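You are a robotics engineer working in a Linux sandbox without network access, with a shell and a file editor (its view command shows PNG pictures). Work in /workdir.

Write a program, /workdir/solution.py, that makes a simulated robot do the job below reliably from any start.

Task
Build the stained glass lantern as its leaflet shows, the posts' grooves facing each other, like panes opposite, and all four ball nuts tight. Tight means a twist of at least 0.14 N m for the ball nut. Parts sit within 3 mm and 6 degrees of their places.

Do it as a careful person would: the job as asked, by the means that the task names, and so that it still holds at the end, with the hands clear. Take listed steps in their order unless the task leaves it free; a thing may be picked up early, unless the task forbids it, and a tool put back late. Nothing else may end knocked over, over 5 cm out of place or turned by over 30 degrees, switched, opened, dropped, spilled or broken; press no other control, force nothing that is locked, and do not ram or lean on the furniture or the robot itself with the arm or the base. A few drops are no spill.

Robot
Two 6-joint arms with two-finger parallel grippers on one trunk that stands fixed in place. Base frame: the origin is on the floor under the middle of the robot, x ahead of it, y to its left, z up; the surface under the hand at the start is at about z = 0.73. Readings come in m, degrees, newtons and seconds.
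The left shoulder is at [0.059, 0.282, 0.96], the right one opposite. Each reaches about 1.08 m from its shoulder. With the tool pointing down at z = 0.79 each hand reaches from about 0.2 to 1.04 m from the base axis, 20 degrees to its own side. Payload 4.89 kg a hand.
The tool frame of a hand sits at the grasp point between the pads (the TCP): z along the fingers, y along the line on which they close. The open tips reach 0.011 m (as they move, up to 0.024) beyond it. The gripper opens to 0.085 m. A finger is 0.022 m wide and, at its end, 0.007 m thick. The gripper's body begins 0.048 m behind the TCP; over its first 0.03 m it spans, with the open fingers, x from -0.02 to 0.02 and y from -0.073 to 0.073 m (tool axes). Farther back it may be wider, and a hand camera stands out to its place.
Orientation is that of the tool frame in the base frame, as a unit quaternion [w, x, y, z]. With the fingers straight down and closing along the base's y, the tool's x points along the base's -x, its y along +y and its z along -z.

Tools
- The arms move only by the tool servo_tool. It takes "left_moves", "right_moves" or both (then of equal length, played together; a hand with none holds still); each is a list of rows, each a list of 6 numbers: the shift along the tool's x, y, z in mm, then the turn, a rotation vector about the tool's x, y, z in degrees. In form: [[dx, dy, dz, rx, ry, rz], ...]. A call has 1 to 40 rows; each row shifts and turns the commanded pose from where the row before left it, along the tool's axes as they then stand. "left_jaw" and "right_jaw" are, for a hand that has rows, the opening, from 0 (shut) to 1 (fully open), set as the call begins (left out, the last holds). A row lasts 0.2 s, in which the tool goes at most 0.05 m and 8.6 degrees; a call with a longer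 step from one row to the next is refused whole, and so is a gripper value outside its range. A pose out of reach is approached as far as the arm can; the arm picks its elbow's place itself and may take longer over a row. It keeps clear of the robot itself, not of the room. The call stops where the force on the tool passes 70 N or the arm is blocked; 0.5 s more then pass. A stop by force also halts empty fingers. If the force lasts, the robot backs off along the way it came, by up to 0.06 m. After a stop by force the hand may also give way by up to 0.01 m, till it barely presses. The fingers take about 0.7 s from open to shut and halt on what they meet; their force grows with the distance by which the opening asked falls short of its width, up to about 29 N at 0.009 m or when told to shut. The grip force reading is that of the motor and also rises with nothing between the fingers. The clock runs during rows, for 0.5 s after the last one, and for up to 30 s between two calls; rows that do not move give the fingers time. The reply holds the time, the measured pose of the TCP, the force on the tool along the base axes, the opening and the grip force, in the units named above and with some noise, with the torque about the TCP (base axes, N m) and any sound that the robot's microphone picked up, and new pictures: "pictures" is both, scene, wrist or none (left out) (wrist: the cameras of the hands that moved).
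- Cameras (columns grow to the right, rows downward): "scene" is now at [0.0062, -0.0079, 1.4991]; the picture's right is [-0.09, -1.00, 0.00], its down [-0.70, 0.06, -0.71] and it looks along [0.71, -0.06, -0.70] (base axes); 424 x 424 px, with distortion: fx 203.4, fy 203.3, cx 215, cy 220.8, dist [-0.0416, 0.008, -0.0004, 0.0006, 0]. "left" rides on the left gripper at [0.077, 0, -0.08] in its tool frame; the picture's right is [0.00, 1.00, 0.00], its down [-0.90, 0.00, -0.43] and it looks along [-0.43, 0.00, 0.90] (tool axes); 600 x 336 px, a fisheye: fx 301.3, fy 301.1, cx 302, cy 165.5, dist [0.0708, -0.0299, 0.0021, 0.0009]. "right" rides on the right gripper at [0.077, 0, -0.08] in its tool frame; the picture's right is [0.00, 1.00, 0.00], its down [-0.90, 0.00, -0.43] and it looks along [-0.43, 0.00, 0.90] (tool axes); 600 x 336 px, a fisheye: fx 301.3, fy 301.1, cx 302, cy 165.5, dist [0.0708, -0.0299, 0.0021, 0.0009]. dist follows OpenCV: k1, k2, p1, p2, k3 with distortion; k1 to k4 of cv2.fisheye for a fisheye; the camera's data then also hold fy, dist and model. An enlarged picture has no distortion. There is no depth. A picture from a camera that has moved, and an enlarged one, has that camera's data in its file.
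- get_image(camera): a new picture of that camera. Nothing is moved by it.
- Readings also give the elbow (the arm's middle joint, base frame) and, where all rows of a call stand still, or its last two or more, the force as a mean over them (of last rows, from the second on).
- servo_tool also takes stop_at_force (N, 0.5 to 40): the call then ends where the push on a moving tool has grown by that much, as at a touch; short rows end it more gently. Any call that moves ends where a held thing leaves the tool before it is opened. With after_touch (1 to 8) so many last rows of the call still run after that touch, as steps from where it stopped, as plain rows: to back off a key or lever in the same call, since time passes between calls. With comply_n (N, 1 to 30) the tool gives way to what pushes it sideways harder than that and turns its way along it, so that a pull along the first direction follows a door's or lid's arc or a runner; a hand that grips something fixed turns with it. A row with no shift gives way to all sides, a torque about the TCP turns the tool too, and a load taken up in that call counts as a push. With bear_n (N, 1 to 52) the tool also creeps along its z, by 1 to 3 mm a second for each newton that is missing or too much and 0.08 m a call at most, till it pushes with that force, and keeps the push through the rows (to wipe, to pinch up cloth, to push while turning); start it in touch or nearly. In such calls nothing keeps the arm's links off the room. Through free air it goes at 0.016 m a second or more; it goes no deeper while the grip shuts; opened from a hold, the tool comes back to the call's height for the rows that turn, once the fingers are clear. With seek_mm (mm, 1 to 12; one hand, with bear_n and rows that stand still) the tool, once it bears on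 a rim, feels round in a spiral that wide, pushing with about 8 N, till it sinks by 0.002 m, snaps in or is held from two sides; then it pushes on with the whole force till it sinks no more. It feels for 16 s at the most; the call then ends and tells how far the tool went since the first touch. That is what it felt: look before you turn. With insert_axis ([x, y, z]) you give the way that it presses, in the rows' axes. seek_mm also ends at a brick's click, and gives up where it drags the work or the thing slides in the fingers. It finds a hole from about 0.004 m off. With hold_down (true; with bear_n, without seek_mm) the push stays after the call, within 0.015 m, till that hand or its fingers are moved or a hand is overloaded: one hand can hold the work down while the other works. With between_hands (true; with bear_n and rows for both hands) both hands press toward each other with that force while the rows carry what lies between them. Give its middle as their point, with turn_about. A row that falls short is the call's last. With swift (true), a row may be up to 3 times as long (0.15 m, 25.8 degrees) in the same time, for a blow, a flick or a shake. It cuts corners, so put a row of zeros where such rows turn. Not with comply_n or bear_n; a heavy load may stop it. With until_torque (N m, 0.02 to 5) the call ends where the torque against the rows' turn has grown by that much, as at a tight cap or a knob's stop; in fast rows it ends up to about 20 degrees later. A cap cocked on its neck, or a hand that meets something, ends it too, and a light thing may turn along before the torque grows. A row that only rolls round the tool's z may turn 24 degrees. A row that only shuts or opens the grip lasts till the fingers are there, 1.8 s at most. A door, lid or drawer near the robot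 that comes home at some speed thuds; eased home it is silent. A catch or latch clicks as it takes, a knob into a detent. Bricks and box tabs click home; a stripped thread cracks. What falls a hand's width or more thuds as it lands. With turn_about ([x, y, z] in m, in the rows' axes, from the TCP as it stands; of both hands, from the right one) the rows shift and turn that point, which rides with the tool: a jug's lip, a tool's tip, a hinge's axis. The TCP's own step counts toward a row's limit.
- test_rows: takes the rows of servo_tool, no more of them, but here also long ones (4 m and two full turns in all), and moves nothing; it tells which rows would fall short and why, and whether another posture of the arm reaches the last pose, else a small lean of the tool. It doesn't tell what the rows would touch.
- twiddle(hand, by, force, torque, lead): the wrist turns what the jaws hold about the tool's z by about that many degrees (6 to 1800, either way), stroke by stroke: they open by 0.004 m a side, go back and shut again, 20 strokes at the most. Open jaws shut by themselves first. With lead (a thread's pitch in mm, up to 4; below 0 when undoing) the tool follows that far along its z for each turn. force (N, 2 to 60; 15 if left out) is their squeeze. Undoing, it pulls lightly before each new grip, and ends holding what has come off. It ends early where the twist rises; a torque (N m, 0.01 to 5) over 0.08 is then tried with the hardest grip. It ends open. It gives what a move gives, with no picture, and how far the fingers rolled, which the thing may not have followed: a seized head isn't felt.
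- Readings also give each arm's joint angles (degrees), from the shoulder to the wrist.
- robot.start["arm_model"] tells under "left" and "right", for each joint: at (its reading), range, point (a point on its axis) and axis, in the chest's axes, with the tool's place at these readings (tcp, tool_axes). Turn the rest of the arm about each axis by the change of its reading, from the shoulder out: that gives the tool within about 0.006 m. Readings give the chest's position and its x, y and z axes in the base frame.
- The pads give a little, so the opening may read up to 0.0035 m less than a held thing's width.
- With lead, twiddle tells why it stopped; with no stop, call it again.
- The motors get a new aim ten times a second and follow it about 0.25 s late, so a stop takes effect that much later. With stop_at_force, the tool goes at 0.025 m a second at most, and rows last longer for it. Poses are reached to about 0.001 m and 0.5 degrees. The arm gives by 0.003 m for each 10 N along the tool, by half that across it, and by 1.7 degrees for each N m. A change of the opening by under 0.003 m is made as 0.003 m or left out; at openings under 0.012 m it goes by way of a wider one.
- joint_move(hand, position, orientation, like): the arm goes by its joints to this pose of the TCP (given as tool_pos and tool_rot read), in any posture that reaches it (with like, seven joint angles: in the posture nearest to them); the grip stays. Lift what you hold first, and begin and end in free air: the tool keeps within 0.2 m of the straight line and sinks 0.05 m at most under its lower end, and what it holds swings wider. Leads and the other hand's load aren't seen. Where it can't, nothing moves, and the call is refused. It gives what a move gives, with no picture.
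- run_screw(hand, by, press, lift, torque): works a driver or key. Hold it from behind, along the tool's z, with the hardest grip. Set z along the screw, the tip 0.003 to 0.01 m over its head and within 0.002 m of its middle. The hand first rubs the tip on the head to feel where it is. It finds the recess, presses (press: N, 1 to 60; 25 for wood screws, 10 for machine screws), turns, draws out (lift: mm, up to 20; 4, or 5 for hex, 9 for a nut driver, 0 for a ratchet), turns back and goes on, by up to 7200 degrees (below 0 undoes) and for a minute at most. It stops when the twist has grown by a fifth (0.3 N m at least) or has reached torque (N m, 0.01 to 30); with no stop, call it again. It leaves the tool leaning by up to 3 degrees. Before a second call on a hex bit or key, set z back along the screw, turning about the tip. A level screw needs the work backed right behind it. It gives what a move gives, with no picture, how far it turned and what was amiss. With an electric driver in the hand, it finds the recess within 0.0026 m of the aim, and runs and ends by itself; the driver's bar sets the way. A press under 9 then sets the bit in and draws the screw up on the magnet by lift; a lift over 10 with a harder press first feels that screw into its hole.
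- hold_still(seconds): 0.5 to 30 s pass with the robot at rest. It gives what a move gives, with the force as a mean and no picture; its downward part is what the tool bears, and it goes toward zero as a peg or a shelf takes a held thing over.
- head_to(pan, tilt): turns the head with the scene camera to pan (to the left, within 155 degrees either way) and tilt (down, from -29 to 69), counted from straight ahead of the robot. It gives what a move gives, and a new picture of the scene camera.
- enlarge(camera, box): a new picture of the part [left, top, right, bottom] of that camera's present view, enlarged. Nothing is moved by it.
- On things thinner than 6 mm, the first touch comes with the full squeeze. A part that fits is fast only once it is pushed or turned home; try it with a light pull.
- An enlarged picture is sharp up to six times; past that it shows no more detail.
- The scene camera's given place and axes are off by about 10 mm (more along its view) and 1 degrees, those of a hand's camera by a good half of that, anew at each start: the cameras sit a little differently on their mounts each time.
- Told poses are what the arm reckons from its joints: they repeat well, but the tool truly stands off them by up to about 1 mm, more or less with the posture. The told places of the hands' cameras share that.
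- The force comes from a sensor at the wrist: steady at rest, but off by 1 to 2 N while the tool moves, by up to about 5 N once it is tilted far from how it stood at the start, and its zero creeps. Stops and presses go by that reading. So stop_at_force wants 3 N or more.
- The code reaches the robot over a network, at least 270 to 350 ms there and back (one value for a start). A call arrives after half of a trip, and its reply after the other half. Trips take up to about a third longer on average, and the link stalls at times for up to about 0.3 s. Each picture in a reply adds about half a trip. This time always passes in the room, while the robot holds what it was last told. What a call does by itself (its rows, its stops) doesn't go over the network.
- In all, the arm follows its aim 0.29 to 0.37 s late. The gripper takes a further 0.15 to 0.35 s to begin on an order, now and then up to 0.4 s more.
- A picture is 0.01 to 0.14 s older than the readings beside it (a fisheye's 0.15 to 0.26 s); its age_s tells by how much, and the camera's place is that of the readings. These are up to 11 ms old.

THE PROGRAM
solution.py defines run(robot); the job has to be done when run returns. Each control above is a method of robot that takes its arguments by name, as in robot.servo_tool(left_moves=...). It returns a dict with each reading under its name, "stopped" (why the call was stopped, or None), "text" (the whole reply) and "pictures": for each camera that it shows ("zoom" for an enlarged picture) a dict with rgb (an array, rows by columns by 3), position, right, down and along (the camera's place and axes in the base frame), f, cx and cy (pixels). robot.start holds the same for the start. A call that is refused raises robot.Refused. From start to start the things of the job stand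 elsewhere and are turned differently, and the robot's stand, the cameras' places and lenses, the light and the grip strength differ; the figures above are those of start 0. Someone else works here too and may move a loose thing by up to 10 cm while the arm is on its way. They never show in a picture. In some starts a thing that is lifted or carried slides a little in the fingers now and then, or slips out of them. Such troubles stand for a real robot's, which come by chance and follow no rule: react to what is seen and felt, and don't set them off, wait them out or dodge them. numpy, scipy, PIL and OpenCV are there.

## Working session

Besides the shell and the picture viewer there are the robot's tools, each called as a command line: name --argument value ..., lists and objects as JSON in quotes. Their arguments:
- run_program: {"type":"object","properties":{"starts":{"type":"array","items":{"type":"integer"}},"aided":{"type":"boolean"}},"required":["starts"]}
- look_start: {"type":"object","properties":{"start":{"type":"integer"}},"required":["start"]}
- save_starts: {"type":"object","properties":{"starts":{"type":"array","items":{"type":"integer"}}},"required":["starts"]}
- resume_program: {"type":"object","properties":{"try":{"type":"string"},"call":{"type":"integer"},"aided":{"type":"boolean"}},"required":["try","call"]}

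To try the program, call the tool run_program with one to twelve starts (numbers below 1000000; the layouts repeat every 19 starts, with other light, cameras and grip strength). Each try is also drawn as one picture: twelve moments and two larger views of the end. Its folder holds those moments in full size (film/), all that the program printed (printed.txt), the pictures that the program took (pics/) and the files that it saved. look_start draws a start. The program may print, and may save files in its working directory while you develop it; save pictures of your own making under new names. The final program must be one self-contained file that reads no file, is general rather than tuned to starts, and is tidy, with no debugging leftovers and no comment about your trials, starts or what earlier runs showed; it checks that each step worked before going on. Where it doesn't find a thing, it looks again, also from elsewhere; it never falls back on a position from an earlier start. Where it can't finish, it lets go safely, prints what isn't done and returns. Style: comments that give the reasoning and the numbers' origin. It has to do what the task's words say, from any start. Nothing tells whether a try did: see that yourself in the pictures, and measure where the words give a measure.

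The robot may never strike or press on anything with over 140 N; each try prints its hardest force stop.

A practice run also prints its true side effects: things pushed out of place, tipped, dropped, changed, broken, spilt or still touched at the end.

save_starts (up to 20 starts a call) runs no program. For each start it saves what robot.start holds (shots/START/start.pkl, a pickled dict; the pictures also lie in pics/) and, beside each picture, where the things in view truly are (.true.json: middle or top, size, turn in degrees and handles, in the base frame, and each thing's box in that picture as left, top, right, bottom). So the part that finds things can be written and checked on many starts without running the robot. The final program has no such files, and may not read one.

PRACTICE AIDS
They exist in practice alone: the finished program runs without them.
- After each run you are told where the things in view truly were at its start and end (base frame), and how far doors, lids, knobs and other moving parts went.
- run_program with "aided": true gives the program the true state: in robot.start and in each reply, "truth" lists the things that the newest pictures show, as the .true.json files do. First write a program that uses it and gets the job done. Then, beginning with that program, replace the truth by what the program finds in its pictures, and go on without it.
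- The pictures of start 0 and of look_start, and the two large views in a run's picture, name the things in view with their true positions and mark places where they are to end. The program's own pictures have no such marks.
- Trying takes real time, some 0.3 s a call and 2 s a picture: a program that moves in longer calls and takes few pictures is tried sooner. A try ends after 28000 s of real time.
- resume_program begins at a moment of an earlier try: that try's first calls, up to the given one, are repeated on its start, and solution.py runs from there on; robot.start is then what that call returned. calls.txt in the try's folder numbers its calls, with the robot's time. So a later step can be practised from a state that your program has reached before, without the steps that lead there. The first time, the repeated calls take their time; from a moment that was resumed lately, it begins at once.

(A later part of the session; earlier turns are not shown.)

```bash
cd /workdir; head -62 runs/006_start0/printed.txt
```

```text
[ 5.66  4.7  96.2   0.11  0.01  5.66] [5.6, 4.7, 0.0, 96.2, 100.8, 90.0, 5.6] [[-0.  0.  0.  0.]
 [-0.  0.  0.  0.]
 [-0.  0. -0. -0.]
 [ 0.  0.  0.  0.]]
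[-0.47  8.87 95.64 -0.    0.   -0.47] [0.4, 8.8, 0.0, 95.7, 104.5, 90.0, 0.4] [[ 0.  0.  0.  0.]
 [-0.  0. -0.  0.]
 [-0. -0.  0.  0.]
 [ 0.  0.  0.  0.]]
move [ 0.1  0.3 -0.4] [0.08 0.14 0.02] [ 0.1  0.4 -0.1] 85.3 
 rest [-0.3  0.  -0.1] [-0.11 -0.03  0.02] [-0.2  0.2  0.5] 85.3 
 rest [-0.3  0.  -0.1] [-0.11 -0.03  0.02] [-0.5  0.1  0.4] 85.3 
 rest [-0.3  0.  -0.1] [-0.11 -0.03  0.02] [-0.3  0.4  0.4] 85.3 
 fix [-0.3  0.  -0.1] [-0.11 -0.03  0.02] [0.  0.3 0.5] 85.3 
 fix [ 0.8 -0.1 -0.1] [-0.11 -0.03  0.02] [-0.2  0.1  0.2] 85.3 
 fix [ 0.  -0.1 -0.1] [ 0.39 -0.13  0.02] [ 0.1  0.  -0.1] 85.3 
 down [-0.1  0.1 -0.1] [ 0.39 -0.13  0.02] [0.1 0.6 0.6] 85.3 
 down [-0.2  0.1 -0.2] [ 0.39 -0.13  0.02] [0.1 0.2 0.7] 85.3 
 down [0.  0.  0.1] [ 0.39 -0.13  0.02] [0.2 0.1 0.6] 85.3 
 down [ 0.2  0.2 -0.2] [ 0.39 -0.13  0.02] [-0.1  0.2  0.4] 85.3 
 down40 [0.1 0.  0. ] [ 0.39 -0.13  0.02] [0.4 0.2 0.6] 85.3 
 x.3 [-0.2  0.   0.1] [ 0.39 -0.13  0.02] [0.2 0.1 0.5] 85.3 
 x.3 [-0.5  0.   0.1] [ 0.39 -0.13  0.02] [0.2 0.  0.3] 85.3 
 x.3 [0.3 1.  0.3] [ 0.39 -0.13  0.02] [ 0.2 -0.5  0.4] 85.3 
move [ 0.3  1.  -0.1] [-0.32 -0.02 -0.1 ] [0.4 0.5 0.1] 85.3 
 rest [-0.2  0.7 -0.4] [-0.17  0.05 -0.12] [ 0.8  0.9 -0.3] 85.3 
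 rest [-0.2  0.7 -0.5] [-0.17  0.05 -0.12] [ 0.6  0.8 -0.2] 85.3 
 rest [-0.2  0.7 -0.5] [-0.17  0.05 -0.12] [ 0.7  0.8 -0.2] 85.3 
 fix [0.7 0.5 0.7] [-0.17  0.05 -0.12] [ 0.6  1.2 -0.3] 85.3 
 fix [-0.2 -0.5  0. ] [ 0.22 -0.14  0.44] [ 0.5  1.  -0.3] 85.3 
 fix [0.  0.5 0.2] [ 0.27 -0.11 -0.08] [ 0.6  0.6 -0.6] 85.3 
 down [-0.1  0.3 -0.2] [ 0.27 -0.11 -0.08] [0.5 0.7 0.1] 85.3 
 down [0.1 0.1 0.7] [ 0.27 -0.11 -0.08] [0.5 0.6 0.1] 85.3 
 down [-0.7  0.1 -0.1] [ 0.27 -0.11 -0.08] [ 0.7  0.5 -0.5] 85.3 
 down [-0.9  0.2  0.4] [ 0.27 -0.11 -0.08] [ 0.4  0.8 -0.5] 85.3 
 down40 [-0.9  0.3 -0.1] [ 0.27 -0.11 -0.08] [ 0.8  0.9 -0.5] 85.3 
 x.3 [-1.2  0.3 -0.1] [ 0.27 -0.11 -0.08] [ 0.6  0.7 -0.2] 85.3 
 x.3 [-0.3  0.2 -0.2] [ 0.27 -0.11 -0.08] [ 0.6  0.7 -0.2] 85.3 
 x.3 [-0.6  0.2 -0.1] [ 0.27 -0.11 -0.08] [ 0.4  0.5 -0.2] 85.3 
move [0.2 0.8 0.3] [-0.    0.    0.18] [-0.2  0.   0. ] 85.3 
 rest [0.4 1.  0.4] [-0.07  0.09  0.1 ] [-0.1  0.1 -0.1] 85.3 
 rest [0.4 1.  0.4] [-0.07  0.09  0.1 ] [-0.1 -0.2  0. ] 85.3 
 rest [0.4 1.  0.4] [-0.07  0.09  0.1 ] [-0.1  0.1 -0.1] 85.3 
 fix [-0.8 -0.1  0.5] [-0.07  0.09  0.1 ] [ 0.   0.2 -0.1] 85.3 
 fix [ 0.2  0.  -0.5] [-0.07  0.09  0.1 ] [-0.4  0.2 -0.2] 85.3 
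 fix [0.2 0.  0. ] [ 0.29 -0.35 -0.3 ] [ 0.1  0.4 -0.1] 85.3 
 down [ 0.7  0.2 -0.1] [ 0.29 -0.35 -0.3 ] [ 0.4  0.  -0.1] 85.3 
 down [ 0.4  0.2 -0.2] [ 0.29 -0.35 -0.3 ] [-0.1 -0.2  0.3] 85.3 
 down [ 1.   0.1 -0.2] [ 0.29 -0.35 -0.3 ] [0.1 0.2 0.2] 85.3 
 down [ 0.8  0.1 -0.5] [ 0.29 -0.35 -0.3 ] [0.  0.3 0.2] 85.3 
 down40 [ 1.1  0.1 -0.2] [ 0.22 -0.26 -0.3 ] [-0.1  0.1  0.6] 85.3 
 x.3 [ 0.8  0.1 -0.1] [ 0.29 -0.35 -0.3 ] [0.  0.2 0.4] 85.3 
 x.3 [ 0.5  0.1 -0.1] [ 0.29 -0.35 -0.3 ] [-0.1  0.1  0.2] 85.3 
 x.3 [ 0.2  0.1 -0.1] [ 0.29 -0.35 -0.3 ] [-0.1  0.1  0.3] 85.3 
time: 90.4
left_tool_pos: [0.6038, 0.2821, 1.0398]
left_tool_rot: [0.0, 0.0, 1.0, 0.0]
left_force: [-0.3, 0.3, -0.1]
left_ft_torque: [-0.02, -0.03, -0.01]
left_grip_width: 0.0853
left_gripper_force: 0.1
left_joint angles: [0.4, 8.8, 0.0, 95.7, 104.5, 90.0, 0.4]
left_elbow: [0.1251, 0.413, 1.3801]
```

```bash
cd /workdir; ls; wc -l src/*.py dev/*.py; ls runs shots
```

```text
dev
pics
runs
shots
solution.py
src
start0
view
  147 src/a_geom.py
   99 src/b_parts.py
  140 src/c_vision.py
   95 src/d_arm.py
   73 src/e_hand.py
   63 dev/fit0.py
   15 dev/grip.py
   62 dev/lib0.py
   29 dev/meas1.py
   49 dev/meas2.py
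   30 dev/meas3.py
   12 dev/meas4.py
   18 dev/mont.py
   22 dev/room.py
    6 dev/showlog.py
   37 dev/t1.py
   14 dev/truth.py
  911 total
runs:
002_start0
003_start0
004_start0
005_start0
006_start0

shots:
0
1
10
11
12
13
14
15
16
17
18
2
3
4
5
6
7
8
9
```

```bash
cd /workdir; cat src/a_geom.py src/b_parts.py
```

```text
import cv2
import numpy as np
from scipy.spatial.transform import Rotation

# ---------------------------------------------------------------- geometry
# Lengths are in mm and angles in degrees throughout. A pose is a 4 x 4 matrix.

X, Y, Z = np.eye(3)


def rot(vector):
    """Rotation matrix of a rotation vector."""
    return cv2.Rodrigues(np.radians(np.asarray(vector, float)))[0]


def rotvec(matrix):
    return Rotation.from_matrix(matrix[:3, :3]).as_rotvec(degrees=True)


def pose(place=(0, 0, 0), turn=np.eye(3)):
    out = np.eye(4)
    out[:3, :3], out[:3, 3] = turn[:3, :3], place
    return out


def shift(x=0.0, y=0.0, z=0.0):
    return pose((x, y, z))


def spin(axis, angle):
    return pose(turn=rot(np.asarray(axis) * angle))


def flat(place, yaw=0.0):
    """Pose of a thing that stands level."""
    return pose(place, rot(Z * yaw))


def nudge(x):
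    """Pose of three shifts and a rotation vector."""
    return pose(x[:3], rot(x[3:6]))


def inv(T):
    return pose(-T[:3, :3].T @ T[:3, 3], T[:3, :3].T)


def apply(T, points):
    return np.asarray(points, float) @ T[:3, :3].T + T[:3, 3]


def at(T):
    return T[:3, 3].copy()


def norm(v):
    return float(np.linalg.norm(v))


def unit(v):
    return np.asarray(v, float) / max(norm(v), 1e-9)


def heading(v):
    return float(np.degrees(np.arctan2(v[1], v[0])))


def yaw_of(T):
    return heading(T[:3, 0])


def tilt_of(T):
    return float(np.degrees(np.arccos(np.clip(T[2, 2], -1, 1))))


def wrap(angle, period=360.0):
    return (angle + period / 2) % period - period / 2


class Shape:
    """A surface of convex quads, and the edges by which a picture shows it.

    An edge is (vertex, vertex, face, face). With faces -1 it is a crease and always shows;
    else it lies in a smooth surface and shows only where it forms the outline.
    """

    def __init__(self, vertices, faces, edges):
        self.vertices = np.asarray(vertices, float)
        self.faces = np.asarray(faces, int).reshape(-1, 4)
        self.edges = np.asarray(edges, int).reshape(-1, 4)

    def __add__(self, other):
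        nv, nf = len(self.vertices), len(self.faces)
        edges = other.edges + [nv, nv, nf, nf]
        edges[other.edges < 0] = -1
        return Shape(np.vstack([self.vertices, other.vertices]),
                     np.vstack([self.faces, other.faces + nv]), np.vstack([self.edges, edges]))

    def placed(self, T):
        return Shape(apply(T, self.vertices), self.faces, self.edges)

    def blind(self):
        """The same surface, only to hide what lies behind it."""
        return Shape(self.vertices, self.faces, [])


def join(shapes):
    shapes = list(shapes)
    return sum(shapes[1:], shapes[0])


def lathe(profile, sides=24, crease=30):
    """Turns (radius, z) points about z. With four sides it is square, the radius half a side."""
    profile = np.asarray(profile, float)
    angles = (np.arange(sides) + 0.5) * 2 * np.pi / sides
    ring = np.c_[np.cos(angles), np.sin(angles)] * (np.sqrt(2) if sides == 4 else 1)
    vertices = [(*(r * d), z) for r, z in profile for d in ring]
    slope = [heading(d) for d in np.diff(profile, axis=0)]
    faces, edges = [], []
    for i, (r, _) in enumerate(profile):
        for k in range(sides):
            a, b = i * sides + k, i * sides + (k + 1) % sides
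            last = i == len(profile) - 1
            if not last:
                faces.append((a, b, b + sides, a + sides))
                if abs(profile[i + 1, 1] - profile[i, 1]) > 0.01:
                    before = i * sides + (k - 1) % sides
                    edges.append((a, a + sides, -1, -1) if sides == 4 else (a, a + sides, a, before))
            if r > 0.01:
                sharp = i == 0 or last or abs(wrap(slope[i] - slope[i - 1])) > crease
                edges.append((a, b, -1, -1) if sharp else (a, b, a, a - sides))
    return Shape(vertices, faces, edges)


def prism(outline, z0, z1):
    """The walls over a closed outline."""
    n = len(outline)
    vertices = [(x, y, z) for z in (z0, z1) for x, y in outline]
    pairs = [(k, (k + 1) % n) for k in range(n)]
    edges = [e for a, b in pairs for e in ((a, b, -1, -1), (a + n, b + n, -1, -1), (a, a + n, -1, -1))]
    return Shape(vertices, [(a, b, b + n, a + n) for a, b in pairs], edges)


def box(x0, x1, y0, y1, z0, z1):
    walls = prism([(x0, y0), (x1, y0), (x1, y1), (x0, y1)], z0, z1)
    return Shape(walls.vertices, np.vstack([walls.faces, [(0, 1, 2, 3), (4, 5, 6, 7)]]), walls.edges)


# ---------------------------------------------------------------- the kit
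# The sizes were measured on the parts. Each part has its origin in the middle of its underside.

TABLE = 730.0           # as the task gives it; the cameras measure the last millimetres
BOARD = 10.0            # the two boards on which the kit is laid out
PLATE = 20.0            # top of the base plate
ROD_AT, ROD_TOP = 45.1, 150.0
POST_H, PANE_H, PANE_W, PANE_T, FRAME_H = 110.0, 108.0, 77.0, 3.6, 8.0
FRAME_Z = PLATE + POST_H
NUT_Z = FRAME_Z + FRAME_H
ROOF_PLUG = 6.0
CORNERS = [(1, 1), (-1, 1), (-1, -1), (1, -1)]

ROD = (lathe([(3.45, PLATE), (3.45, 127), (2.9, 130.5)], 4)
       + lathe([(2.95, 130.5), (2.95, 148.5), (2.0, ROD_TOP), (0, ROD_TOP)], 12))
RODS = [ROD.placed(shift(ROD_AT * x, ROD_AT * y)) for x, y in CORNERS]
BASE = (lathe([(66, 0), (66, PLATE), (0, PLATE)], 4) + join(RODS)
        + lathe([(27.45, PLATE), (27.45, PLATE + 4.5), (23.55, PLATE + 4.5), (23.55, PLATE)]))
DISH = lathe([(0, 0), (23.1, 0), (23.1, 11.3), (20.05, 11.3), (20.05, 2.2), (0, 2.2)])
LIGHT = lathe([(0, 0), (19.1, 0), (19.1, 14.5), (0, 14.5)])
NUT = lathe([(2.6, 0), (10.05, 0), (10.05, 12.1), (7, 12.1), (3.9, 15), (5.8, 17), (6.55, 21.2),
             (3, 24.2), (0, 25)], 16, 25)
# A post has a square bore, and grooves in its faces toward +x and +y.
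POST = (prism([(-10, -10), (10, -10), (10, -2.85), (5.55, -2.85), (5.55, 2.85), (10, 2.85), (10, 10),
               (2.85, 10), (2.85, 5.55), (-2.85, 5.55), (-2.85, 10), (-10, 10)], 0, POST_H)
        + lathe([(3.85, 0), (3.85, POST_H)], 4)
        + join(box(*r, 0, POST_H).blind() for r in [(-10, -3.9, -10, 10), (-3.9, 10, -10, -3.9), (3.9, 5.5, -3.9, 5.5),
                                                    (-3.9, 3.9, 3.9, 5.5), (2.9, 10, 2.9, 10)]))
FRAME = (lathe([(31, 0), (59, 0), (59, FRAME_H), (31, FRAME_H), (31, 0)], 4)
         + join(lathe([(3.5, 0), (3.5, FRAME_H)], 12).placed(shift(ROD_AT * x, ROD_AT * y)) for x, y in CORNERS))
ROOF = (lathe([(30, 0), (30, ROOF_PLUG), (35.05, ROOF_PLUG), (35.05, 8.7), (0, 8.7)], 4)
        + lathe([(31, 8.7), (8, 32)], 4).blind() + lathe([(10.05, 32), (10.05, 34.1), (0, 34.1)], 4)
        + lathe([(0, 40.2), (8.95, 40.2), (8.95, 51.7), (0, 51.7)], 16))
TRAY = box(-135, 135, -104.5, 104.5, 0, BOARD)


def make_pane():
    """Glass in the x-z plane with a round lead along each of its four edges."""
    r = PANE_T / 2
    x, z = PANE_W / 2 - r, PANE_H - r

    def lead(length):
        return lathe([(0, -r), (0.7 * r, -0.7 * r), (r, 0), (r, length), (0.7 * r, length + 0.7 * r),
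                      (0, length + r)], 8, 60)
    return (join(lead(z - r).placed(shift(s * x, 0, r)) for s in (-1, 1))
            + join(lead(2 * x).placed(shift(-x, 0, h) @ spin(Y, 90)) for h in (r, z))
            + box(-x, x, -0.8, 0.8, r, z).blind())


PANE = make_pane()


# ---------------------------------------------------------------- the gripper
# The told mount of a hand camera, in the tool frame. The true one is found at each start.
MOUNT = pose((77, 0, -80.2), rot(Y * -25.5) @ rot(Z * 90))
PAD = 11.0              # half a finger's width


def tip_z(opening):
    """How far the finger tips reach beyond the TCP: they swing on links 57.5 mm long."""
    return np.sqrt(57.5 ** 2 - (opening / 2 - 5.7) ** 2) - 33.6


def pad_sides(opening):
    """The grey sides of the two pads, which face the camera."""
    t = tip_z(opening)
    sides = []
    for s in (-1, 1):
        near, far = s * (opening / 2 + 1.5), s * (opening / 2 + 6.6)
        corners = [(11.3, near, t - 37.6), (11.3, far, t - 37.6), (11.3, far, t - 3.8), (11.3, near, t - 3.8)]
        sides.append(Shape(corners, [(0, 1, 2, 3)], [(k, (k + 1) % 4, -1, -1) for k in range(4)]))
    return join(sides)


def finger_cover(opening):
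    """What the fingers and their links hide from the camera."""
    t, half = tip_z(opening), opening / 2
    return join(box(-x, x, s * (half + near), s * (half + far), t - back, t - front).blind()
                for s in (-1, 1) for x, near, far, front, back in
                [(11.6, 0.2, 7.5, -0.3, 38), (8, 7, 19, 8, 38), (20, 0, 36, 37, 70), (20, -half, 40, 72, 90)])


def hand_balls(opening):
    """The gripper and its camera as balls (x, y, z, radius) in the tool frame."""
    t, half = tip_z(opening), opening / 2
    knuckle = np.array([55 + 0.083 * opening, -64 - 0.27 * opening])
    side = [(x, half + 3.5, t - 3.5 - 6 * k, 3.5) for x in (-7.5, -2.5, 2.5, 7.5) for k in range(6)]
    side += [(x, half + y, t - 0.5, 0.5) for x in (-10, 10) for y in (0.5, 6.5)]
    side += [(0, half + 9.5, t - 16, 7.5), (0, half + 11, t - 27, 8.5)]
    for x in (-9, 9):
        for k in np.linspace(0, 1, 4):
            side.append((x, *((1 - k) * np.array([half + 10, t - 45]) + k * np.array([15, -77])), 10.5))
            side.append((x, *((1 - k) * np.array([half + 23, t - 50]) + k * knuckle), 10.5))
    side += [(0, 26, -88, 22), (-42, 8, -100, 20), (83, 14, -93, 20)]
    side = np.array(side)
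    middle = [(0, 0, -85, 22), (55, 0, -107, 13), (83, 0, -93, 20)] + [(0, 0, z, 41) for z in (-125, -160, -195)]
    return np.vstack([side, side * [1, -1, 1, 1], middle])
```

```bash
cd /workdir; cat src/c_vision.py src/d_arm.py src/e_hand.py
```

```text
# ---------------------------------------------------------------- fitting shapes to pictures

class Picture:
    """An enlarged (so undistorted) picture, with the pose of the tool that carried the camera."""

    def __init__(self, data, tool=None, opening=0.0, mount=MOUNT):
        self.rgb, self.f, self.middle = data['rgb'], data['f'], np.array([data['cx'], data['cy']])
        axes = Rotation.from_matrix(np.array([data['right'], data['down'], data['along']]).T).as_matrix()
        self.told = pose(np.array(data['position']) * 1000, axes)
        self.tool, self.opening, self.mount = tool, opening, mount
        # Logarithms make an edge equally strong in light and in shadow; the 25 tames dark grain.
        self.logs = np.log(cv2.GaussianBlur(self.rgb.astype(np.float32), (0, 0), 0.8) + 25)

    @property
    def camera(self):
        return self.told if self.tool is None else self.tool @ self.mount

    def pixels(self, points):
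        """Pixels of points in the camera's frame."""
        return points[:, :2] / np.maximum(points[:, 2:], 1) * self.f + self.middle

    def project(self, points):
        return self.pixels(apply(inv(self.camera), np.reshape(points, (-1, 3))))

    def holds(self, uv, margin=4):
        height, width = self.rgb.shape[:2]
        return ((uv > margin) & (uv < [width - 1 - margin, height - 1 - margin])).all(-1)

    def on_level(self, uv, z):
        """Where the rays through these pixels meet the level plane at z."""
        uv = np.reshape(uv, (-1, 2))
        rays = np.c_[(uv - self.middle) / self.f, np.ones(len(uv))] @ self.camera[:3, :3].T
        return at(self.camera) + rays * ((z - self.camera[2, 3]) / rays[:, 2:])

    def cover(self):
        """The hand's own fingers, in the base frame."""
        return finger_cover(self.opening).placed(self.tool) if self.tool is not None else Shape(np.zeros((0, 3)), [], [])


def hidden(points, shape):
    """Which points lie behind the shape; both in the camera's frame."""
    quads = shape.vertices[shape.faces]
    normals = np.cross(quads[:, 2] - quads[:, 0], quads[:, 3] - quads[:, 1])
    offsets = (normals * quads[:, 0]).sum(1)
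    share = offsets / (points @ normals.T + 1e-12)
    hit = (share > 0) & (share < 1 - 0.8 / np.linalg.norm(points, axis=1, keepdims=True))
    for k in range(4):
        hit &= points @ (np.cross(quads[:, k], quads[:, (k + 1) % 4]) * np.sign(offsets)[:, None]).T >= 0
    return hit.any(1)


def edge_points(picture, shape, spacing):
    """Evenly spaced visible points on the edges of a shape that is given in the camera's frame."""
    V, quads, edges = shape.vertices, shape.vertices[shape.faces], shape.edges
    facing = (np.cross(quads[:, 2] - quads[:, 0], quads[:, 3] - quads[:, 1]) * quads[:, 0]).sum(1) > 0
    edges = edges[((edges[:, 2] < 0) | (facing[edges[:, 2]] != facing[edges[:, 3]])) & (V[edges[:, :2], 2] > 15).all(1)]
    along = picture.pixels(V[edges[:, 1]]) - picture.pixels(V[edges[:, 0]])
    lengths = np.linalg.norm(along, axis=1)
    ends = np.r_[0, np.cumsum(np.minimum(lengths, 1500))]
    marks = np.arange(spacing / 2, ends[-1], spacing)
    k = np.searchsorted(ends, marks, 'right') - 1
    i, j, t = edges[k, 0], edges[k, 1], (marks - ends[k]) / (ends[k + 1] - ends[k])
    t = (t * V[i, 2] / (t * V[i, 2] + (1 - t) * V[j, 2]))[:, None]
    points = V[i] * (1 - t) + V[j] * t
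    uv = picture.pixels(points)
    ok = picture.holds(uv)
    ok[ok] = ~hidden(points[ok], shape)
    return i[ok], j[ok], t[ok], uv[ok], (along[k] / lengths[k, None])[ok]


def edges_near(picture, uv, tangents, reach):
    """Offsets and strengths (0 to 1) of the four strongest parallel edges within reach of each point."""
    normals, steps = tangents[:, ::-1] * [-1, 1], np.arange(-reach - 2, reach + 3)
    lines = []
    for side in (-2, 0, 2):
        grid = (uv[:, None] + normals[:, None] * steps[:, None] + tangents[:, None] * side).astype(np.float32)
        lines.append(cv2.remap(picture.logs, grid[..., 0], grid[..., 1], cv2.INTER_LINEAR,
                               borderMode=cv2.BORDER_REPLICATE))
    mean = sum(lines) / 3
    slope = (np.linalg.norm(mean[:, 2:] - mean[:, :-2], axis=2) / 2
             - np.linalg.norm(lines[2] - lines[0], axis=2)[:, 1:-1] / 4)
    left, mid, right = slope[:, :-2], slope[:, 1:-1], slope[:, 2:]
    peaks = np.where((mid >= left) & (mid > right), np.maximum(mid - 0.008, 0), 0)     # 0.008 is grain
    offsets = steps[2:-2] + np.clip((left - right) / np.minimum(2 * (left + right - 2 * mid), -1e-9), -0.5, 0.5)
    best = np.argsort(-peaks, 1)[:, :4]
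    peaks = np.take_along_axis(peaks, best, 1)
    return normals, np.take_along_axis(offsets, best, 1), peaks / (peaks + 0.04)


def fit(pictures, scene, spread, reaches, start=None, spacing=5):
    """Finds the parameters x at which the edges of scene(x) lie on edges of the pictures.

    scene(x) gives one shape for each picture, in its camera's frame; spread says how far from 0
    each parameter may be. Each model point is drawn softly to the edges near it, less and less far.
    Returns x and, for each picture, the share of the points that ended on an edge.
    """
    spread = np.asarray(spread, float)
    x = np.zeros(len(spread)) if start is None else np.array(start, float)
    quality = np.zeros(len(pictures))
    for reach in reaches:
        moved = [scene(x + 0.01 * step) for step in np.eye(len(x))]
        rows = []
        for n, (picture, shape) in enumerate(zip(pictures, scene(x))):
            i, j, t, uv, tangents = edge_points(picture, shape, spacing)
            if len(i) >= 12:
                normals, offsets, strengths = edges_near(picture, uv, tangents, reach)
                slopes = [((picture.pixels(m[n].vertices[i] * (1 - t) + m[n].vertices[j] * t) - uv) * normals).sum(1)
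                          for m in moved]
                rows.append((np.transpose(slopes) / 0.01, offsets, strengths, np.full(len(i), n)))
        if not rows:
            return x, np.zeros(len(pictures))
        J, offsets, strengths, owner = (np.concatenate(part) for part in zip(*rows))
        dx = np.zeros(len(x))
        for sigma in np.geomspace(reach / 2, max(reach / 8, 0.8), 12):
            pull = strengths * np.exp(-0.5 * ((offsets - (J @ dx)[:, None]) / sigma) ** 2)
            pull /= pull.sum(1, keepdims=True) + 0.3
            weight = 0.25 / sigma ** 2          # neighbouring points err alike, so four count as one
            dx = np.linalg.solve(J.T @ (J * pull.sum(1, keepdims=True)) * weight + np.diag(spread ** -2),
                                 J.T @ (pull * offsets).sum(1) * weight - x / spread ** 2)
        x = x + dx
        near = ((np.abs(offsets - (J @ dx)[:, None]) < 1.6) * strengths).max(1)
        quality = np.array([np.minimum(near[owner == n] * 4, 1).mean() if (owner == n).any() else 0.0
                            for n in range(len(pictures))])
    return x, quality


def fit_pose(pictures, shape, guess, spread, reaches=(16, 8, 4, 3), pivot=(0, 0, 0), others=None, spacing=5):
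    """Pose of one shape near a guess. spread: shifts along and turns about the base frame's axes,
    which pass through the shape's point pivot. others: a shape that may stand in front of it."""
    centre = shift(*apply(guess, pivot))
    rest = inv(centre) @ guess
    cameras = [inv(p.camera) for p in pictures]
    covers = [(p.cover() if others is None else p.cover() + others.blind()).placed(c) for p, c in zip(pictures, cameras)]

    def scene(x):
        return [shape.placed(c @ centre @ nudge(x) @ rest) + cover for c, cover in zip(cameras, covers)]
    x, quality = fit(pictures, scene, np.maximum(spread, 1e-3), reaches, spacing=spacing)
    return centre @ nudge(x) @ rest, float(quality.min())


# ---------------------------------------------------------------- room and arm

class Trouble(Exception):
    """A step did not work; the text says why."""


class Room:
    """What the arms must keep clear of, as named lists of boxes (pose of the middle, half sizes)."""

    def __init__(self):
        self.things = {
            'table': [(shift(700, 0, TABLE - 100), (1000, 1500, 100))],
            'trunk': [(shift(0, 0, 700), (165, 520, 120)), (shift(-30, 0, 1200), (80, 70, 400))]}

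    def put(self, name, T, boxes):
        """Boxes are (x0, x1, y0, y1, z0, z1) in the frame T."""
        self.things[name] = [(T @ shift(*np.reshape(b, (3, 2)).mean(1)), np.ptp(np.reshape(b, (3, 2)), axis=1) / 2)
                             for b in boxes]

    def remove(self, name):
        self.things.pop(name, None)

    def gaps(self, balls, without=(), only=None):
        """For each ball, how far it stays from the nearest thing."""
        boxes = [b for name, part in self.things.items() for b in part
                 if name not in without and (only is None or name in only)]
        if not boxes:
            return np.full(len(balls), 1e3)
        poses, halves = np.array([b[0] for b in boxes]), np.array([b[1] for b in boxes])
        out = np.abs((balls[None, :, :3] - poses[:, None, :3, 3]) @ poses[:, :3, :3]) - halves[:, None]
        return (np.linalg.norm(np.maximum(out, 0), axis=2) + np.minimum(out.max(2), 0)).min(0) - balls[:, 3]


def hand_pose(place, yaw, pitch=0.0):
    """Fingers down. At yaw 0 the camera is on the robot's side; pitch above 0 raises the camera."""
    return pose(place, rot(Z * yaw) @ rot(Y * (180 + pitch)))


def moved_balls(T, balls):
    return np.c_[apply(T, balls[:, :3]), balls[:, 3]]


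class Arm:
    """The kinematics of one arm in its usual, elbow-up posture. The lengths are those of arm_model."""
    UPPER, FORE, SIDE, WRIST, HAND = 425.0, 392.0, 133.3, 100.0, 242.0

    def __init__(self, side, start):
        self.sign = 1 if side == 'right' else -1
        self.foot = (np.array(start['chest position']) + start['arm_model'][side]['point'][0]) * 1000

    def joints(self, T):
        """(heading, shoulder, elbow, wrist pitch, wrist tilt, roll) for a tool pose, or None."""
        z = T[:3, 2]
        wrist = at(T) - self.HAND * z - self.foot
        radius = np.hypot(wrist[0], wrist[1])
        if radius < self.SIDE + 60:
            return None
        turn = heading(wrist) - self.sign * np.degrees(np.arcsin(self.SIDE / radius))
        R = rot(Z * turn)
        across = R[:, 1]
        link = unit(np.cross(z, across))
        end = (wrist - self.WRIST * link) @ R
        cosine = (end[0] ** 2 + end[2] ** 2 - self.UPPER ** 2 - self.FORE ** 2) / (2 * self.UPPER * self.FORE)
        if abs(cosine) > 1:
            return None
        elbow = np.arccos(cosine)
        shoulder = np.arctan2(end[0], end[2]) - np.arctan2(self.FORE * np.sin(elbow), self.UPPER + self.FORE * cosine)
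        pitch, tilt = np.arctan2(-link[2], link @ R[:, 0]), np.arcsin(np.clip(z @ across, -1, 1))
        roll = np.arctan2(np.cross(-link, T[:3, 0]) @ z, -link @ T[:3, 0])
        return np.r_[turn, np.degrees([shoulder, elbow, pitch, tilt, roll])]

    def chain(self, q):
        """Tool pose, and the places of the elbow and the three wrist joints."""
        R = rot(Z * q[0])
        elbow = self.foot + R @ rot(Y * q[1]) @ Z * self.UPPER
        first = elbow + R @ rot(Y * (q[1] + q[2])) @ Z * self.FORE
        second = first + R[:, 1] * self.sign * self.SIDE
        R = R @ rot(Y * q[3])
        third = second + R[:, 0] * self.WRIST
        R = R @ rot(X * q[4]) @ rot(Y * 180) @ rot(Z * q[5])
        return pose(third + R[:, 2] * self.HAND, R), np.array([elbow, first, second, third])

    @staticmethod
    def allowed(q):
        """Within the joint ranges of arm_model, and clear of the stretched arm and the wrist's dead point."""
        return (q is not None and -85 < q[1] < 105 and 14 < q[2] < 158 and -55 < q[1] + q[2] - q[3] < 260
                and abs(q[4]) < 68 and abs(q[5]) < 170)

    def balls(self, q):
        """Forearm and wrist as balls. The housing at the forearm's end stands out by 70 mm."""
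        elbow, first, second, third = self.chain(q)[1]
        return np.array([(*elbow, 80), *((*(elbow + (first - elbow) * k), 48) for k in (0.3, 0.5, 0.7, 0.85)),
                         (*first, 72), (*(first + second) / 2, 48), (*second, 62), (*third, 62)])


class Hand:
    """One arm with its gripper and camera: readings, pictures and checked moves."""

    def __init__(self, robot, side, room):
        self.robot, self.side, self.room = robot, side, room
        self.arm = Arm(side, robot.start)
        self.lens = {k: v for k, v in robot.start['pictures'][side].items() if k != 'rgb'}
        self.mount = MOUNT
        self.load = np.zeros((0, 4))        # what the hand carries, as balls in the tool frame
        self.slips = []                     # the camera's told place less the one that the readings give
        self.read(robot.start)
        self.aim = self.pose                # the commanded pose, from which the next rows start

    def read(self, reply):
        w, x, y, z = reply[self.side + '_tool_rot']
        self.pose = pose(np.array(reply[self.side + '_tool_pos']) * 1000, Rotation.from_quat([x, y, z, w]).as_matrix())
        self.force = np.array(reply[self.side + '_force'], float)
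        self.torque = np.array(reply[self.side + '_ft_torque'], float)
        self.opening = reply[self.side + '_grip_width'] * 1000
        self.stopped, self.text = reply['stopped'], reply['text']

    # ---- moving

    def play(self, poses, opening=None, **options):
        """Runs through these tool poses, one row each; returns why it stopped, or None."""
        if opening is not None:
            options[self.side + '_jaw'] = float(np.clip(opening / 85, 0, 1))
        for first in range(0, len(poses), 40):
            part = poses[first:first + 40]
            steps = [inv(a) @ b for a, b in zip([self.aim] + part, part)]
            rows = [np.round([*at(s), *rotvec(s)], 4).tolist() for s in steps]
            self.read(self.robot.servo_tool(**{self.side + '_moves': rows}, **options))
            # After a stop, and where the tool has found its own way, the robot aims at where it is.
            self.aim = self.pose if self.stopped or 'bear_n' in options else part[-1]
            if self.stopped:
                return self.stopped
        return None

    def steps_to(self, goal, step=35.0, turn=7.0, start=None):
        start = self.aim if start is None else start
        way, angle = at(goal) - at(start), rotvec(inv(start) @ goal)
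        count = max(int(np.ceil(max(norm(way) / step, norm(angle) / turn))), 1)
        return [pose(at(start) + way * k / count, start[:3, :3] @ rot(angle * k / count)) for k in range(1, count + 1)]

    def line(self, goal, step=35.0, turn=7.0, rest=0, **options):
        return self.play(self.steps_to(goal, step, turn) + [goal] * rest, **options)

    def rest(self, rows=3, **options):
        return self.play([self.aim] * rows, **options)

    # ---- looking

    def box_round(self, points, margin=1.15):
        """The box of the fisheye picture that holds these points; no enlargement is sharp past six times."""
        seen = apply(inv(self.pose @ self.mount), np.reshape(points, (-1, 3)))
        radius = np.hypot(seen[:, 0], seen[:, 1])
        angle = np.arctan2(radius, seen[:, 2])
        bent = angle * np.polyval(np.r_[self.lens['dist'][::-1], 1], angle ** 2)
        uv = seen[:, :2] * (self.lens['f'] * bent / np.maximum(radius, 1e-6))[:, None] + [self.lens['cx'], self.lens['cy']]
        half = np.clip(np.ptp(uv, axis=0).max() / 2 * margin, 50, 168)
        middle = np.clip((uv.min(0) + uv.max(0)) / 2, half, np.array([600, 336]) - half)
        return [int(round(v)) for v in (*(middle - half), *(middle + half))]

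    def picture(self, box):
        picture = Picture(self.robot.enlarge(camera=self.side, box=box)['pictures']['zoom'], None, self.opening, self.mount)
        # The camera's told pose is finer than the readings but stands off them by a nearly fixed amount.
        tool = picture.told @ inv(MOUNT)
        self.slips.append(np.r_[at(tool) - at(self.pose), rotvec(tool[:3, :3] @ self.pose[:3, :3].T)])
        slip = np.median(self.slips[-9:], axis=0)
        picture.tool = pose(at(tool) - slip[:3], rot(-slip[3:]) @ tool[:3, :3])
        return picture
```

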